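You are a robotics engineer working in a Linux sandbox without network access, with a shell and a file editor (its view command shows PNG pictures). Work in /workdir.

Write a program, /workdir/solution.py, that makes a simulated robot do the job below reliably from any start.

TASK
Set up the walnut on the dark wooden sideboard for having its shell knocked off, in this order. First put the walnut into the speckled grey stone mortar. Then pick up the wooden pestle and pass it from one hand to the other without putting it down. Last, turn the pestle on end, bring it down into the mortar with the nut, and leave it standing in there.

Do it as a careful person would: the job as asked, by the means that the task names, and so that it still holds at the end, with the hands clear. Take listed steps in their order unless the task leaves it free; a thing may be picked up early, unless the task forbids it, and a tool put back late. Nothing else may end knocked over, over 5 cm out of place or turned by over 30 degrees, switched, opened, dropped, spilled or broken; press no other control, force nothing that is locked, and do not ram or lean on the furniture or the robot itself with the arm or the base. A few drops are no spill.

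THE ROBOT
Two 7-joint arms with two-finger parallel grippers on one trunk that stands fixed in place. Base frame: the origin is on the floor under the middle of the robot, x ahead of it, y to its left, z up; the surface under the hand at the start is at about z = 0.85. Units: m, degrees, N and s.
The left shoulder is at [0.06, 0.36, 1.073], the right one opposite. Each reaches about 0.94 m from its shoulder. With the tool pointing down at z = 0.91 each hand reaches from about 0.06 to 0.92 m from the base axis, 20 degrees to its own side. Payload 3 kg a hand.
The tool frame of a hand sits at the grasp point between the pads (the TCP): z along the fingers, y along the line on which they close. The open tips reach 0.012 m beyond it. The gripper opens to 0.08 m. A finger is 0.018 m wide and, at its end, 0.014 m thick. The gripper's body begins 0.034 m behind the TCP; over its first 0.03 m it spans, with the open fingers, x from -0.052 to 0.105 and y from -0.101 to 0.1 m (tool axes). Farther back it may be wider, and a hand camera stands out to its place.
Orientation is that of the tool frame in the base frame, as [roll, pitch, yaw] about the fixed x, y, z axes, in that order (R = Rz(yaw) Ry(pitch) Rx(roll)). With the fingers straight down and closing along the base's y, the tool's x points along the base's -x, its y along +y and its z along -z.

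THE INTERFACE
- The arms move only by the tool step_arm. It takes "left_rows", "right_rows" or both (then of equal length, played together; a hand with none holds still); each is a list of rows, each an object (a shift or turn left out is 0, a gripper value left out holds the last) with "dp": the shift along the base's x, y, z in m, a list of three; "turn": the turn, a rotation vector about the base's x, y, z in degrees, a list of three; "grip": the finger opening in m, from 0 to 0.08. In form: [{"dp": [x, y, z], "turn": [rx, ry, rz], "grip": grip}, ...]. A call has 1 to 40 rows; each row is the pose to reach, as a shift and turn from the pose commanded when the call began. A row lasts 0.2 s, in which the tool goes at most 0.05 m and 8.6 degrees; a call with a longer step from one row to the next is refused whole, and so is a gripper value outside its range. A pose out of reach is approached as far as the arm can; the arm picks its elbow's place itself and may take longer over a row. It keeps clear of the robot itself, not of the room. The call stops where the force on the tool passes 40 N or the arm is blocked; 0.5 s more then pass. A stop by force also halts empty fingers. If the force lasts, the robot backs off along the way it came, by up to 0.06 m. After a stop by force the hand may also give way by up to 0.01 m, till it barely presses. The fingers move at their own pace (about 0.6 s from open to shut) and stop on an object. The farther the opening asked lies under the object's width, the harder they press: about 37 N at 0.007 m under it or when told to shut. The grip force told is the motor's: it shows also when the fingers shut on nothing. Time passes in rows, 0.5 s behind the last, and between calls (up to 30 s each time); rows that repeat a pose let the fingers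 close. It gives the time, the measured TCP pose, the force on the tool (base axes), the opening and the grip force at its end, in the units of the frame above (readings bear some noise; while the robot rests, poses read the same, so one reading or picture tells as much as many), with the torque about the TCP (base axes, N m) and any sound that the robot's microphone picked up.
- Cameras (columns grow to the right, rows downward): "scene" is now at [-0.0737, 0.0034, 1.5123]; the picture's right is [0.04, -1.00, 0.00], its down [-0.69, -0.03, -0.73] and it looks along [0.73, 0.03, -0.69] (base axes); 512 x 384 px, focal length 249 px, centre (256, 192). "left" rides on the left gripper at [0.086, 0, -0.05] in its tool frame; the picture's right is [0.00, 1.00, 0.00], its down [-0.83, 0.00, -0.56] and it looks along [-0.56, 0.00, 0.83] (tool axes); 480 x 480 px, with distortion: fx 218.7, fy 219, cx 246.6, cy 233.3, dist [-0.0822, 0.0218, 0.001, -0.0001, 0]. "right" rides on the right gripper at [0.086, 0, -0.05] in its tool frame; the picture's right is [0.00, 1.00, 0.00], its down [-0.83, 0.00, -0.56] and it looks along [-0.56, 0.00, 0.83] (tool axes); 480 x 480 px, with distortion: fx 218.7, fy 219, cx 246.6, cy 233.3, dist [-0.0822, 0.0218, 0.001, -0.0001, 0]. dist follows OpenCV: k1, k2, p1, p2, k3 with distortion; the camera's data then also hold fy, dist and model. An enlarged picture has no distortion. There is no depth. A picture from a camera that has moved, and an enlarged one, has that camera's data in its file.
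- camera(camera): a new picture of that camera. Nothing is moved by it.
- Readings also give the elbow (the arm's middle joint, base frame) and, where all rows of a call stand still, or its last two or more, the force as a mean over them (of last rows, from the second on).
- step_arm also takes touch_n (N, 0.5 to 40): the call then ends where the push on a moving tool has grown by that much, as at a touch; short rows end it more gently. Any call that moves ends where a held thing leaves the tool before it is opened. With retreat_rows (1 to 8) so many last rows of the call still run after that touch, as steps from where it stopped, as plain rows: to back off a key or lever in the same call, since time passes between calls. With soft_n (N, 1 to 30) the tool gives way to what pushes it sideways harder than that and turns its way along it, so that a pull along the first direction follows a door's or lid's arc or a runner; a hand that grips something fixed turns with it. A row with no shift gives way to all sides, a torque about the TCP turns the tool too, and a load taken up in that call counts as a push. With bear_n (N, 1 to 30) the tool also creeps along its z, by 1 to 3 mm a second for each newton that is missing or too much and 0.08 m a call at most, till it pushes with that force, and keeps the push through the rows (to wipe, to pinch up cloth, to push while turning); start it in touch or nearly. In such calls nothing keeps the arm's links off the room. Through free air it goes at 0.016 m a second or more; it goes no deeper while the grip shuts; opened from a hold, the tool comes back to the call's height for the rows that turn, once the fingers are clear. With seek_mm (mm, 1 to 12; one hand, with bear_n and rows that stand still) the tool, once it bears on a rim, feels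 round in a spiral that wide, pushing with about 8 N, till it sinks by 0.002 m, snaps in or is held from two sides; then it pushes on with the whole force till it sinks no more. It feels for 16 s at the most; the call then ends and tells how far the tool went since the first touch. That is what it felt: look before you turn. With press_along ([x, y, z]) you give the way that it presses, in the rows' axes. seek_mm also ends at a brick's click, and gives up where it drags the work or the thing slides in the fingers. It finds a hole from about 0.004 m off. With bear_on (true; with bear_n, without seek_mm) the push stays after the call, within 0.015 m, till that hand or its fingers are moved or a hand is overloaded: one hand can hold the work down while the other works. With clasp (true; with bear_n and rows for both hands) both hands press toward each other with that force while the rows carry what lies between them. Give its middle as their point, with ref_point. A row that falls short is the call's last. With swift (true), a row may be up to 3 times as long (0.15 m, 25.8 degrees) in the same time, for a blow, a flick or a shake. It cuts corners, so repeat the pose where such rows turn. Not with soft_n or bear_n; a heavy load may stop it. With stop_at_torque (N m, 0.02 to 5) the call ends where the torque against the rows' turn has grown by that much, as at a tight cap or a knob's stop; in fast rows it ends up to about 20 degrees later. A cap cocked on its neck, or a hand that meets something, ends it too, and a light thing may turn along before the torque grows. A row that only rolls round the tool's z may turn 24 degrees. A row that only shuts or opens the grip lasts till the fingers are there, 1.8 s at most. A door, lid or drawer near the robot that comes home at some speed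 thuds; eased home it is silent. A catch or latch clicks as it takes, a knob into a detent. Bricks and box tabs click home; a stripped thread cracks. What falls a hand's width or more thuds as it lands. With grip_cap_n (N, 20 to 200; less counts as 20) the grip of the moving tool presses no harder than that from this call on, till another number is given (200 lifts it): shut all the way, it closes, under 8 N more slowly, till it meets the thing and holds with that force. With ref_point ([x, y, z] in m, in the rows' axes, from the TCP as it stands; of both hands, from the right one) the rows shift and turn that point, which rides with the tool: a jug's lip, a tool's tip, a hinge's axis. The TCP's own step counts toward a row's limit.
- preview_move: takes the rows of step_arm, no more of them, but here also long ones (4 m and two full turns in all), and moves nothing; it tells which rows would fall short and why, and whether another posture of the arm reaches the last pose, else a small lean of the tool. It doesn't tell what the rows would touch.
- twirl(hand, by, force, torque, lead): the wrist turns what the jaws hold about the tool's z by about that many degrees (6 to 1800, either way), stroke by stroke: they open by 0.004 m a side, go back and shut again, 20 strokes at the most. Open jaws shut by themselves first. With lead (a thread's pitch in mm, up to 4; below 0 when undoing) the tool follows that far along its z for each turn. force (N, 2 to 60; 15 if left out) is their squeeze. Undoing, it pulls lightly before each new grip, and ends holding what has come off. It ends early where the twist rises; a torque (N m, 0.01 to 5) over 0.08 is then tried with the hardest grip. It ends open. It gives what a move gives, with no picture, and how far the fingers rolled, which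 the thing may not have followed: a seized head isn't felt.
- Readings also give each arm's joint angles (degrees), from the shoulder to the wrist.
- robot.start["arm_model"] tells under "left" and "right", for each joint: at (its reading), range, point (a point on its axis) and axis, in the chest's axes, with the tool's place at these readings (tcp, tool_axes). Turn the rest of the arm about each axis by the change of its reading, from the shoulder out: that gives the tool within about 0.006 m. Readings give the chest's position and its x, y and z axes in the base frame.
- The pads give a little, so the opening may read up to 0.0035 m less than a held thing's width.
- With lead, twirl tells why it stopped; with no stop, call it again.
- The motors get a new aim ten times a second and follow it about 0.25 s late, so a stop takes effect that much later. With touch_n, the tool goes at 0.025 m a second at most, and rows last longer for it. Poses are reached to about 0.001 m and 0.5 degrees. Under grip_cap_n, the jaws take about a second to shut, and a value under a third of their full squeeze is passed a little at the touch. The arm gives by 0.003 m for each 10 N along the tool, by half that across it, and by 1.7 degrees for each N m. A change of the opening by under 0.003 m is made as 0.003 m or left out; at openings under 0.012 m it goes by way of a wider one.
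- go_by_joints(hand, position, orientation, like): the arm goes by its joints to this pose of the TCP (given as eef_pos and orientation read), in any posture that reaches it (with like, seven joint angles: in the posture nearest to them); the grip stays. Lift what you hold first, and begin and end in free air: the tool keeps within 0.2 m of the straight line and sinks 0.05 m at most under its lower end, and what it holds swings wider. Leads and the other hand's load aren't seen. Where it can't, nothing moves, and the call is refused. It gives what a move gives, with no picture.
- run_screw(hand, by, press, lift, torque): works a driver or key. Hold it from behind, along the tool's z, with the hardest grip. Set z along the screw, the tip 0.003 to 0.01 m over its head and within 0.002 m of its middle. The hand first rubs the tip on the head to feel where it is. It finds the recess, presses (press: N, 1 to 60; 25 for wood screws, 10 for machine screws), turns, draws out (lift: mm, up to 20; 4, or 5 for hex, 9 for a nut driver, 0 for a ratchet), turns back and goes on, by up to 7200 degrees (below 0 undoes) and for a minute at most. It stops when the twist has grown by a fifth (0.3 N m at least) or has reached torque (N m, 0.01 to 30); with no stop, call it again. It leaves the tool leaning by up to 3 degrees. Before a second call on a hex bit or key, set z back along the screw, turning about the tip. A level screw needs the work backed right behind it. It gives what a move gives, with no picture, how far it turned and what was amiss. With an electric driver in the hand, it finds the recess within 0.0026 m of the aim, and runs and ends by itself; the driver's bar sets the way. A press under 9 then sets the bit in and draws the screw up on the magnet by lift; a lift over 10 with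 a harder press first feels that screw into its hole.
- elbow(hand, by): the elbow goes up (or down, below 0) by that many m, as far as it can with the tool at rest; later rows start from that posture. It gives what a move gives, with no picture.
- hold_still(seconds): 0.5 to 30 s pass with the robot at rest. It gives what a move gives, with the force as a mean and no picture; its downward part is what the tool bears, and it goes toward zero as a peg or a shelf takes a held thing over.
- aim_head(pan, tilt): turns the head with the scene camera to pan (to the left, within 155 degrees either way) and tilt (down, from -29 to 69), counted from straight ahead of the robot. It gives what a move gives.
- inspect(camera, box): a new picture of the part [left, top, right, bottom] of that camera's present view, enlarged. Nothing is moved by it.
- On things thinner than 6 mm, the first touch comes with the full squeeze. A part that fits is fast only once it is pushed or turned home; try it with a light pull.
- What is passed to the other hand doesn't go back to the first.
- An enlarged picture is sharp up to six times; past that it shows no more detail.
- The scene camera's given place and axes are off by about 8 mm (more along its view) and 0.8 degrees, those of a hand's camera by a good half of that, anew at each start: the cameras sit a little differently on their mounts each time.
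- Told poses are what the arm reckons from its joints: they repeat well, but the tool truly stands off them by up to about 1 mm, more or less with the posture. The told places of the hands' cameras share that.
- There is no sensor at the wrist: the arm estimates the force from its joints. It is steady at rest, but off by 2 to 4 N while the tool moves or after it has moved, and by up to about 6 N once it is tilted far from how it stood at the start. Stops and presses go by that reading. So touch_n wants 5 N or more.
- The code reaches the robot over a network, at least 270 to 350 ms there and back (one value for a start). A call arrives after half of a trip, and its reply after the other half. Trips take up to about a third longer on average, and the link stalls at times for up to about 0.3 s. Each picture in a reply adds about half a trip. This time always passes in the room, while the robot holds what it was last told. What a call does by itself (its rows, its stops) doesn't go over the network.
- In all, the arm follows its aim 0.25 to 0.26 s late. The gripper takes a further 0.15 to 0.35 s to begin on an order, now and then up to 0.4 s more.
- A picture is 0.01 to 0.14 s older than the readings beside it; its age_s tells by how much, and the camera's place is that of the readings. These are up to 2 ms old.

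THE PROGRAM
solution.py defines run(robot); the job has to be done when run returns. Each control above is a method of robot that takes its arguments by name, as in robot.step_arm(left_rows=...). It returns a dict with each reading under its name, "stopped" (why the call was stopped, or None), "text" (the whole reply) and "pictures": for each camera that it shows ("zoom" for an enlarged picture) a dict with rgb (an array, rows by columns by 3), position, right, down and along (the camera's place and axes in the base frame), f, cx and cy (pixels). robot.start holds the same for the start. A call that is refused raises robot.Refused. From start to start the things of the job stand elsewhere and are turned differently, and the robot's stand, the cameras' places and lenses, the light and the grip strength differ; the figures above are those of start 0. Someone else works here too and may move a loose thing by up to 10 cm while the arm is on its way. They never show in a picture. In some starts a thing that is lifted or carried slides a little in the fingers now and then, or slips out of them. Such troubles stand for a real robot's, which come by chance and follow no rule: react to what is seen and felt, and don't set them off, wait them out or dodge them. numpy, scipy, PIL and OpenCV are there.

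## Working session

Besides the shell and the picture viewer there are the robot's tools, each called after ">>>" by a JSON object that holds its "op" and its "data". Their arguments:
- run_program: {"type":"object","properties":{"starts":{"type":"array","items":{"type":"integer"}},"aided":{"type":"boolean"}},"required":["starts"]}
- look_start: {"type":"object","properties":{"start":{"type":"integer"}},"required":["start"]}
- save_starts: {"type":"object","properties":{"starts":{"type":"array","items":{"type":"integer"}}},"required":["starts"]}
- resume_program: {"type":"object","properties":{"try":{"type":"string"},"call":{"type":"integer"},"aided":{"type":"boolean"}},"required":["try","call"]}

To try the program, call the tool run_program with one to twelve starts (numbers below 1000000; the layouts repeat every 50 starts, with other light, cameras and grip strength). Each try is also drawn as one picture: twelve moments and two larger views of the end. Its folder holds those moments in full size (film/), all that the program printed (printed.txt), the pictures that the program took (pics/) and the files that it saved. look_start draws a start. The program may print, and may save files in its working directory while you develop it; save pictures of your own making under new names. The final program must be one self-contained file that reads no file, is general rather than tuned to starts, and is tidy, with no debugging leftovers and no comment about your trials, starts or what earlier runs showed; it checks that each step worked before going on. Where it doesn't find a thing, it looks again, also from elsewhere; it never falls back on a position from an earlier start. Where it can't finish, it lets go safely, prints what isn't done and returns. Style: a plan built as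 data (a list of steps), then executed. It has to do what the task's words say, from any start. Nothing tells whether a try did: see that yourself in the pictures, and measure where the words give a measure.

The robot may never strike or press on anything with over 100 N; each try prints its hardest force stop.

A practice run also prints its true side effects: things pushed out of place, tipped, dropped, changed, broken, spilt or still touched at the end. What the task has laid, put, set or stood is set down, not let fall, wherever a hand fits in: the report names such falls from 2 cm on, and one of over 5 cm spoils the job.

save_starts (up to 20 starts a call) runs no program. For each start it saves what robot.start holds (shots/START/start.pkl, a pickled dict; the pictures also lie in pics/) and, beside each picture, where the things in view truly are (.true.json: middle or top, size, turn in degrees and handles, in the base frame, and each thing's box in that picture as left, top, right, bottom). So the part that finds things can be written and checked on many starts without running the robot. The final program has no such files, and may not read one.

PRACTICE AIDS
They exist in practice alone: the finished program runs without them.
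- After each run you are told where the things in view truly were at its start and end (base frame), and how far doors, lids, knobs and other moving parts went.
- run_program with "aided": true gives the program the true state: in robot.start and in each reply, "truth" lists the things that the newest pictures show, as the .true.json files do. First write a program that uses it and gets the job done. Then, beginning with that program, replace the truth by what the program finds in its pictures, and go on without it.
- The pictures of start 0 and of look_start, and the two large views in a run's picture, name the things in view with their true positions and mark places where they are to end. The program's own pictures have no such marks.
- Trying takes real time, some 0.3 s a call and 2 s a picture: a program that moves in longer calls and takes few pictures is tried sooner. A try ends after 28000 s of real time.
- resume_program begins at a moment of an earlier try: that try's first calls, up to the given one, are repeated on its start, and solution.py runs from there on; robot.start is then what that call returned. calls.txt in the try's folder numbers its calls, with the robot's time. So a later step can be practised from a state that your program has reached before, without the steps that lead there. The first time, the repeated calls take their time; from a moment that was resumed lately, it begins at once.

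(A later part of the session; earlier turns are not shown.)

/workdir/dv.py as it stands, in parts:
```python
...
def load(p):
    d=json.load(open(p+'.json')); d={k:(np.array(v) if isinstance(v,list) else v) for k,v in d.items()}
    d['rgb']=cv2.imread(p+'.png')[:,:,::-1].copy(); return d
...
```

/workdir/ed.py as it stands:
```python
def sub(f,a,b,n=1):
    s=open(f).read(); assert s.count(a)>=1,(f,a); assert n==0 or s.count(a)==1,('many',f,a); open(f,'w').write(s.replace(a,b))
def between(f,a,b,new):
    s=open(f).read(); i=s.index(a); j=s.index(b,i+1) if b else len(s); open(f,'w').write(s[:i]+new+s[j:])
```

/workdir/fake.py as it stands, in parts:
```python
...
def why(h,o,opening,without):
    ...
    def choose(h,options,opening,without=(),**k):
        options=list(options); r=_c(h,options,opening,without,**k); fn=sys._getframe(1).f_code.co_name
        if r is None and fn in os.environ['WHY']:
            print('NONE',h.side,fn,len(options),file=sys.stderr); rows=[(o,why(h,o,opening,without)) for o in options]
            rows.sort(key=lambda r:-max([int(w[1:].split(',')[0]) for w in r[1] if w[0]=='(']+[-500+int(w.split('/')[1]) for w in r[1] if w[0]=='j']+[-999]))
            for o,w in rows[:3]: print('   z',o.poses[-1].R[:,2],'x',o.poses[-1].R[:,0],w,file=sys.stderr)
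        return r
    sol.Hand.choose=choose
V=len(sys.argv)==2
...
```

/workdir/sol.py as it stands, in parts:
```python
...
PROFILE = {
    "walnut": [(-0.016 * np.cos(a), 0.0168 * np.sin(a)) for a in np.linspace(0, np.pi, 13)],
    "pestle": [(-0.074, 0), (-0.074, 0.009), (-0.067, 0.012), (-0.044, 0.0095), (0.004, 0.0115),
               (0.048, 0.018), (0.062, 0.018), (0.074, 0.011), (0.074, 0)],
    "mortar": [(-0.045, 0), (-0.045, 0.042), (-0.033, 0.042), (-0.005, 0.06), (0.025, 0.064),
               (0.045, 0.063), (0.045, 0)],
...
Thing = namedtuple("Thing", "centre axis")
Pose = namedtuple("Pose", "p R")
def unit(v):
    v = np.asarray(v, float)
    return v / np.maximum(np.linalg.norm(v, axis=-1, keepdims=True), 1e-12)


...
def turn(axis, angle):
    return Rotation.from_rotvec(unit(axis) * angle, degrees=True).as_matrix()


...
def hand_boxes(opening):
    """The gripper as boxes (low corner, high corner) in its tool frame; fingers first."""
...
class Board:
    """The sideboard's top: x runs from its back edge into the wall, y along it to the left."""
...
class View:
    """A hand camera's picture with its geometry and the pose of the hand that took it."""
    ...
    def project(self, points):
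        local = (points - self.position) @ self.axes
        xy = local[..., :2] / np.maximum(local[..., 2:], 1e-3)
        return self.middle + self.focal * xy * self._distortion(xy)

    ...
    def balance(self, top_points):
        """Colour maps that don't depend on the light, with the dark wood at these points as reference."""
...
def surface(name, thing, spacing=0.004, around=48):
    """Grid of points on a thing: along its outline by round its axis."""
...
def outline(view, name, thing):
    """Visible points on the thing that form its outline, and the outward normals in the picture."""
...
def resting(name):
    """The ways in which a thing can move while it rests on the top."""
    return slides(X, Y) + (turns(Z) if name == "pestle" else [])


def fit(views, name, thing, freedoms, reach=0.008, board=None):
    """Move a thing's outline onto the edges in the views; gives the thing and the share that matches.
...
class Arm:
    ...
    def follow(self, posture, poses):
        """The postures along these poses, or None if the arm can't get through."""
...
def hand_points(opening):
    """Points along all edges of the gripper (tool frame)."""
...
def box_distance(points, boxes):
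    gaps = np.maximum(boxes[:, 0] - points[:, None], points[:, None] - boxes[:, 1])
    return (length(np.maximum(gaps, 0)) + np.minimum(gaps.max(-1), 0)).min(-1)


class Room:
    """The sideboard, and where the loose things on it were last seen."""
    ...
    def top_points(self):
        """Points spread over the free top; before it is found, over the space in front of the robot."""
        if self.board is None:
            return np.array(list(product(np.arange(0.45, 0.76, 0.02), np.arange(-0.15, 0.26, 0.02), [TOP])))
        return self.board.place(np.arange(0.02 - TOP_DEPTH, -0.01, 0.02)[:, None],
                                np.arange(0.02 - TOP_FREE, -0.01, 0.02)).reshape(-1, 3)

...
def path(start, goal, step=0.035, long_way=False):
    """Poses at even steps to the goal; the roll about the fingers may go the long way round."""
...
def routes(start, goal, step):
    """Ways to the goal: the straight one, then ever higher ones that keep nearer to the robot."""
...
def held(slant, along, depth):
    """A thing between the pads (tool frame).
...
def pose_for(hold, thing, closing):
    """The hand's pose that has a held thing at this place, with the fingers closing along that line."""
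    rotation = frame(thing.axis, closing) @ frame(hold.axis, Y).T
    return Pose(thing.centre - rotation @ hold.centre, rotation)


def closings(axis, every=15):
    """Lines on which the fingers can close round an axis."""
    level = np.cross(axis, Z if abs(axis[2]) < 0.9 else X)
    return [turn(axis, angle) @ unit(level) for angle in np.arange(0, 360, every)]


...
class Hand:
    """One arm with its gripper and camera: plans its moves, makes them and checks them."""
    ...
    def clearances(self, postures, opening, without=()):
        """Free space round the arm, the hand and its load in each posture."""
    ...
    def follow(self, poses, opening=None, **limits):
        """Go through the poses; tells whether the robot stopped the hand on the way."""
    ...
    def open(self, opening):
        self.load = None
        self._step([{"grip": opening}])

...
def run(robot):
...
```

View /workdir/v/a.jpg

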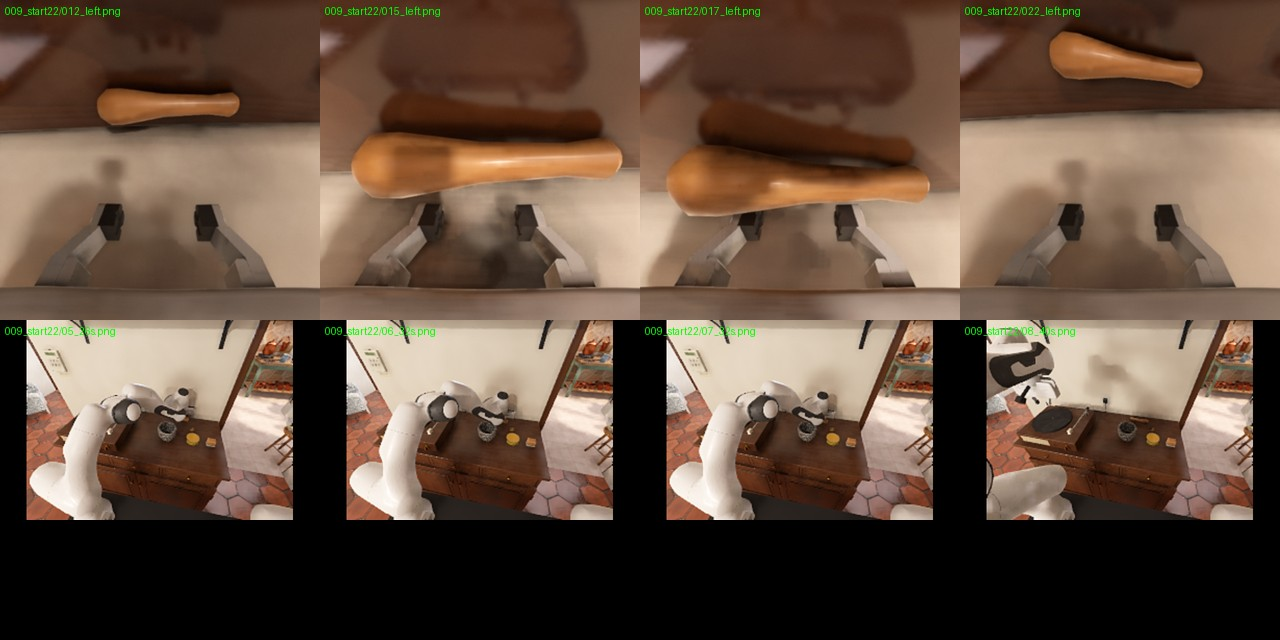

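```bash
cd /workdir; cat > /tmp/h.py <<'E'
import sys; sys.path.insert(0,'/workdir')
from sol import *
P=Thing(np.zeros(3),Y)
fl=np.array([(0, 0, -0.15, 0.046), (0, 0, -0.2, 0.046), (0, 0, -0.25, 0.05),(0.04, 0.06, -0.13, 0.03), (0.04, -0.06, -0.13, 0.03)])
for sl,al in [(90,.027),(90,.035),(90,.045),(80,.045),(70,.05),(-90,.027),(-90,.045),(-102,.035),(-102,.045),(-112,.027),(-112,.035),(-112,.045),(-120,.045)]:
    h=held(sl,al,.001); A=min((pose_for(h,P,c) for c in closings(Y,180)),key=lambda p:p.R[2,2]); out=[]
    pts=surface('pestle',h).reshape(-1,3); own=box_distance(pts,hand_boxes(.03)[6:]).min()
    for phi in(35,48):
      for roll in(0,30,60,90,120):
        hb=held(-phi,-.044,.002); c=min(closings(Y,180),key=lambda c:pose_for(hb,P,c).R[2,2]); B=pose_for(hb,P,turn(Y,roll)@c)
        d=box_distance((B.p+hand_points(.05)@B.R.T-A.p)@A.R,hand_boxes(.06)).min()
        d2=box_distance((A.p+hand_points(.06)@A.R.T-B.p)@B.R,hand_boxes(.05)).min()
        d3=(box_distance((A.p+fl[:,:3]@A.R.T-B.p)@B.R,hand_boxes(.05))-fl[:,3]).min()
        out.append(round(min(d,d2,d3)*1000))
    print(sl,al,'own',round(own*1000),out[:5],out[5:])
E
python3 /tmp/h.py
python3 - <<'E'
import sys,os
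sys.argv=['x','18','19']; os.environ['WHY']='x'
import sol
from sol import *
r=sol.Hand.route
def route(h,goal,opening,then=()):
    o=r(h,goal,opening,then)
    if o is None:
        for poses in routes(h.pose,goal,.035):
            P=h.arm.follow(h.posture,poses); print(goal.p,len(poses),P and np.round(h.clearances([h.posture]+P,opening)*1000),file=sys.stderr)
        sys.exit()
    return o
sol.Hand.route=route
exec(open('fake.py').read())
E
```

```text
90 0.027 own 17 [27, 27, 12, 8, 13] [11, 11, 13, 8, 12]
90 0.035 own 17 [35, 31, 17, 15, 19] [19, 19, 18, 15, 17]
90 0.045 own 17 [45, 37, 26, 24, 27] [29, 29, 27, 24, 26]
80 0.045 own 17 [31, 26, 17, 16, 17] [16, 16, 17, 16, 17]
70 0.05 own 12 [26, 20, 12, 10, 13] [12, 12, 13, 10, 12]
-90 0.027 own 17 [-9, -12, -11, -3, 8] [-13, -17, -18, -3, 7]
-90 0.045 own 17 [-9, -1, -6, -3, 8] [-9, -6, -8, -3, 7]
-102 0.035 own 12 [-4, 5, 3, 15, 24] [-12, 3, -4, 15, 25]
-102 0.045 own 14 [3, 6, 13, 19, 26] [-8, 4, 4, 18, 27]
-112 0.027 own 7 [12, 15, 8, 20, 36] [-3, 10, 1, 19, 37]
-112 0.035 own 8 [16, 18, 16, 26, 39] [3, 12, 8, 24, 40]
-112 0.045 own 12 [22, 23, 26, 35, 43] [11, 15, 17, 31, 44]
-120 0.045 own 11 [39, 40, 39, 45, 56] [27, 29, 30, 39, 56][0.38 0.47 1.2 ] 15 [ 39.  52.  66.  73.  59.  45.  31.  20.  16.  20.  31.  47.  66.  86. 106. 126.]
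[0.38 0.47 1.2 ] 21 [ 39.  39.  39.  10. -25. -60. -95. -95. -95. -95. -89. -67. -46. -24.  -3.  18.  40.  61.  83. 104. 126. 126.]
[0.38 0.47 1.2 ] 24 [  39.   39.   39.   21.  -10.  -41.  -72. -104. -135. -135. -131. -110.  -89.  -67.  -46.  -24.   -3.   18.   40.   61.   83.  104.  126.  126.  126.]
[0.38 0.47 1.2 ] 23 [  39.   46.   52.   21.  -10.  -41.  -72. -104. -114.  -96.  -77.  -59.  -41.  -22.   -4.   15.   33.   52.   70.   89.  107.  126.  126.  126.]
[0.38 0.47 1.2 ] 26 [  39.   45.   51.   22.   -9.  -40.  -71. -102. -126. -120. -114.  -96.  -77.  -59.  -41.  -22.   -4.   15.   33.   52.   70.   89.  107.  126.  126.  126.  126.]
[0.38 0.47 1.2 ] 24 [ 39.  53.  53.  22.  -9. -40. -71. -77. -63. -49. -35. -20.  -9.   9.  24.  38.  53.  67.  82.  96. 111. 126. 126. 126. 126.]
[0.38 0.47 1.2 ] 30 [ 39.  54.  55.  25.  -5. -35. -65. -67. -52. -36. -21. -18.  -2.  13.  26.  40.  52.  62.  71.  80.  89.  98. 107. 116. 126. 126. 126. 126. 126. 126. 126.]
[0.38 0.47 1.2 ] 57 None
[0.38 0.47 1.2 ] 64 None
[0.38 0.47 1.2 ] 67 None
[0.38 0.47 1.2 ] 67 None
[0.38 0.47 1.2 ] 70 None
[0.38 0.47 1.2 ] 70 None
[0.38 0.47 1.2 ] 76 None
```

```bash
cd /workdir && python3 - <<'E'
from ed import *
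sub('fake.py',"        return r\n    sol.Hand.choose=choose","        if r and 'ALL' in os.environ['WHY']: print('  chose',fn,h.side,f'{r.cost:.2f}',r.poses[-1].p,r.poses[-1].R[:,2],why(h,r,opening,without))\n        return r\n    sol.Hand.choose=choose")
E
WHY=ALL python3 fake.py 0 | grep chose
```

```text
  chose effort right 0.10 [ 0.74 -0.22  0.87] [-0.  0. -1.] ["(42, 'mortar', [106, 15, -65])", 'j7:-97/-97']
  chose effort right 0.11 [ 0.72 -0.04  0.91] [ 0.  0. -1.] ["(52, 'fix0', [-26, -104, -70])", 'j7:-181/-181']
  chose take right 0.10 [ 0.74 -0.22  0.87] [-0.  0. -1.] ["(42, 'mortar', [106, 15, -65])", 'j7:-97/-97']
  chose put_walnut right 0.02 [ 0.72 -0.04  0.91] [ 0.  0. -1.] ["(80, 'fix0', [-26, 102, -70])", 'j7:-280/-280']
  chose effort left 0.16 [0.48 0.24 0.87] [ 0.03  0.04 -1.  ] ["(58, 'top', [-9, -44, 12])", 'j7:-117/-117']
  chose waist_holds right 0.06 [ 0.72 -0.06  0.99] [-0.1   0.56 -0.82] ["(39, 'mortar', [-9, -39, 12])", 'j7:-39/-39']
  chose waist_holds right 0.08 [ 0.72 -0.06  0.99] [-0.13  0.73 -0.67] ["(39, 'fix0', [-26, 102, -125])", 'j7:-44/-44']
  chose waist_holds right 0.23 [ 0.72 -0.06  0.99] [-0.15  0.87 -0.47] ["(29, 'mortar', [-52, -17, -44])", 'j7:-51/-51']
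  chose effort right 0.36 [0.48 0.24 0.87] [ 0.03  0.04 -1.  ] ['j7:-63/-63', "(58, 'top', [-9, 44, 12])"]
  chose waist_holds left 0.13 [ 0.7  -0.05  0.99] [ 0.44  0.37 -0.82] ["(39, 'mortar', [-9, -39, 12])", 'j7:-167/-167']
  chose waist_holds left 0.12 [ 0.7  -0.05  0.99] [ 0.64  0.37 -0.67] ["(39, 'mortar', [-9, -39, 12])", 'j7:-135/-135']
  chose waist_holds left 0.25 [ 0.7  -0.04  0.99] [ 0.83  0.3  -0.47] ["(29, 'mortar', [-52, 17, -44])", 'j7:-122/-122']
  chose take left 0.16 [0.48 0.24 0.87] [ 0.03  0.04 -1.  ] ["(58, 'top', [-9, -44, 12])", 'j7:-117/-117']
  chose pass_pestle left 0.96 [0.59 0.11 0.99] [ 0.  0. -1.] ["(90, 'mortar', [-21, 102, -34])", 'j7:-240/-240']
  chose waist_holds right 0.12 [ 0.7  -0.02  0.99] [ 0.37 -0.44 -0.82] ["(39, 'mortar', [-9, 39, 12])", 'j7:-174/-174']
  chose waist_holds right 0.11 [ 0.7  -0.02  0.99] [ 0.57 -0.48 -0.67] ["(39, 'mortar', [-9, 39, 12])", 'j7:-140/-140']
  chose waist_holds right 0.25 [ 0.7  -0.02  0.99] [ 0.76 -0.44 -0.47] ["(29, 'mortar', [-52, -17, -44])", 'j7:-128/-128']
  chose pass_pestle right 2.42 [0.56 0.04 0.99] [ 0.14  0.82 -0.55] ["(14, 'olink6', 'L6')", 'j7:-142/-142']
  chose stand_pestle right 0.15 [ 0.7  -0.04  0.99] [ 0.56  0.1  -0.82] ["(73, 'fix0', [106, 15, -47])", 'j7:-54/-54']
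```

```bash
cd /workdir && cat > lk.py <<'E'
"""recorded looks of a run as Views"""
import pickle,glob,os,dv,numpy as np
from sol import *
np.set_printoptions(precision=1,suppress=True,linewidth=220)
def looks(run):
    L=pickle.load(open(f'/workdir/runs/{run}/looks.pkl','rb')); fs=[f[:-4] for f in sorted(glob.glob(f'/workdir/runs/{run}/pics/*.png')) if '/000_' not in f]
    assert len(L)==len(fs),(len(L),len(fs))
    for l,f in zip(L,fs): l['file']=f; l['tag']=run[:3]+'s'+run[9:]+':'+f.split('/')[-1][:5]
    return L
def view(l):
    r=Room(); r.board=l['board'] and Board(*l['board']); r.things={k:Thing(*t) for k,t in l['things'].items()}
    v=View(dv.load(l['file']),Pose(*l['pose']),l['opening'],l['mount']); v.balance(r.top_points()); v.room=r; return v
def true(l,n):
    t=l['truth'].get(n)
    if not t: return None
    if n!='pestle': return Thing(np.array(t['centre']),Z)
    a,e=np.radians([t['yaw'],t['tilt']]); e=e if t['tilt']<4 else -e
    return Thing(np.array(t['centre']),np.array([np.cos(a)*abs(np.cos(e)),np.sin(a)*abs(np.cos(e)),np.sin(e)]))
def draw(v,items,z=2):
    im=cv2.resize(np.clip(v.rgb,0,255).astype(np.uint8),None,fx=z,fy=z,interpolation=cv2.INTER_CUBIC)[:,:,::-1].copy()
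    for (n,t),c in zip(items,[(0,255,0),(255,0,255),(255,255,0),(0,0,255)]*3):
        if t is not None:
            for p in (v.project(outline(v,n,t)[0])+.5)*z-.5: cv2.circle(im,tuple(np.round(p).astype(int).tolist()),1,c,-1)
    return im
E
cat > /tmp/pf.py <<'E'
import sys; sys.path.insert(0,'/workdir')
from lk import *
ims=[]
for run,i in(('009_start22',3),('009_start22',6),('008_start0',8)):
    l=looks(run)[i]; v=view(l); t,q=fit([v],'pestle',true(l,'pestle'),resting('pestle')); print(l['tag'],q,(t.centre-true(l,'pestle').centre)*1000)
    n=unit(np.cross(t.axis,t.centre-v.position)); s,r=np.meshgrid(np.arange(-.085,.085,.000125),np.arange(-.022,.022,.000125))
    px=v.project(t.centre+s[...,None]*t.axis+r[...,None]*n).astype(np.float32)
    im=cv2.remap(dv.load(l['file'])['rgb'],px[...,0],px[...,1],cv2.INTER_CUBIC)[:,:,::-1].copy()
    P=np.array(PROFILE['pestle']); cv2.polylines(im,[np.round((P+[.085,.022])*8000).astype(np.int32)],False,(0,255,0))
    for k in range(-80,81,10): cv2.putText(im,str(k),(int((k+85)*8)-8,12),0,.4,(255,255,255)); cv2.line(im,((k+85)*8,14),((k+85)*8,24),(255,255,255))
    ims.append(im)
cv2.imwrite('/workdir/v/a.jpg',np.vstack(ims[:2]))
E
python3 /tmp/pf.py
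```

```text
009s22:015_l 1.0 [-1.3 -0.6  0. ]
009s22:022_l 0.9846153846153847 [-0.9  0.6  0. ]
008s0:035_l 0.9642857142857143 [ 0.4 -0.5  0. ]
```

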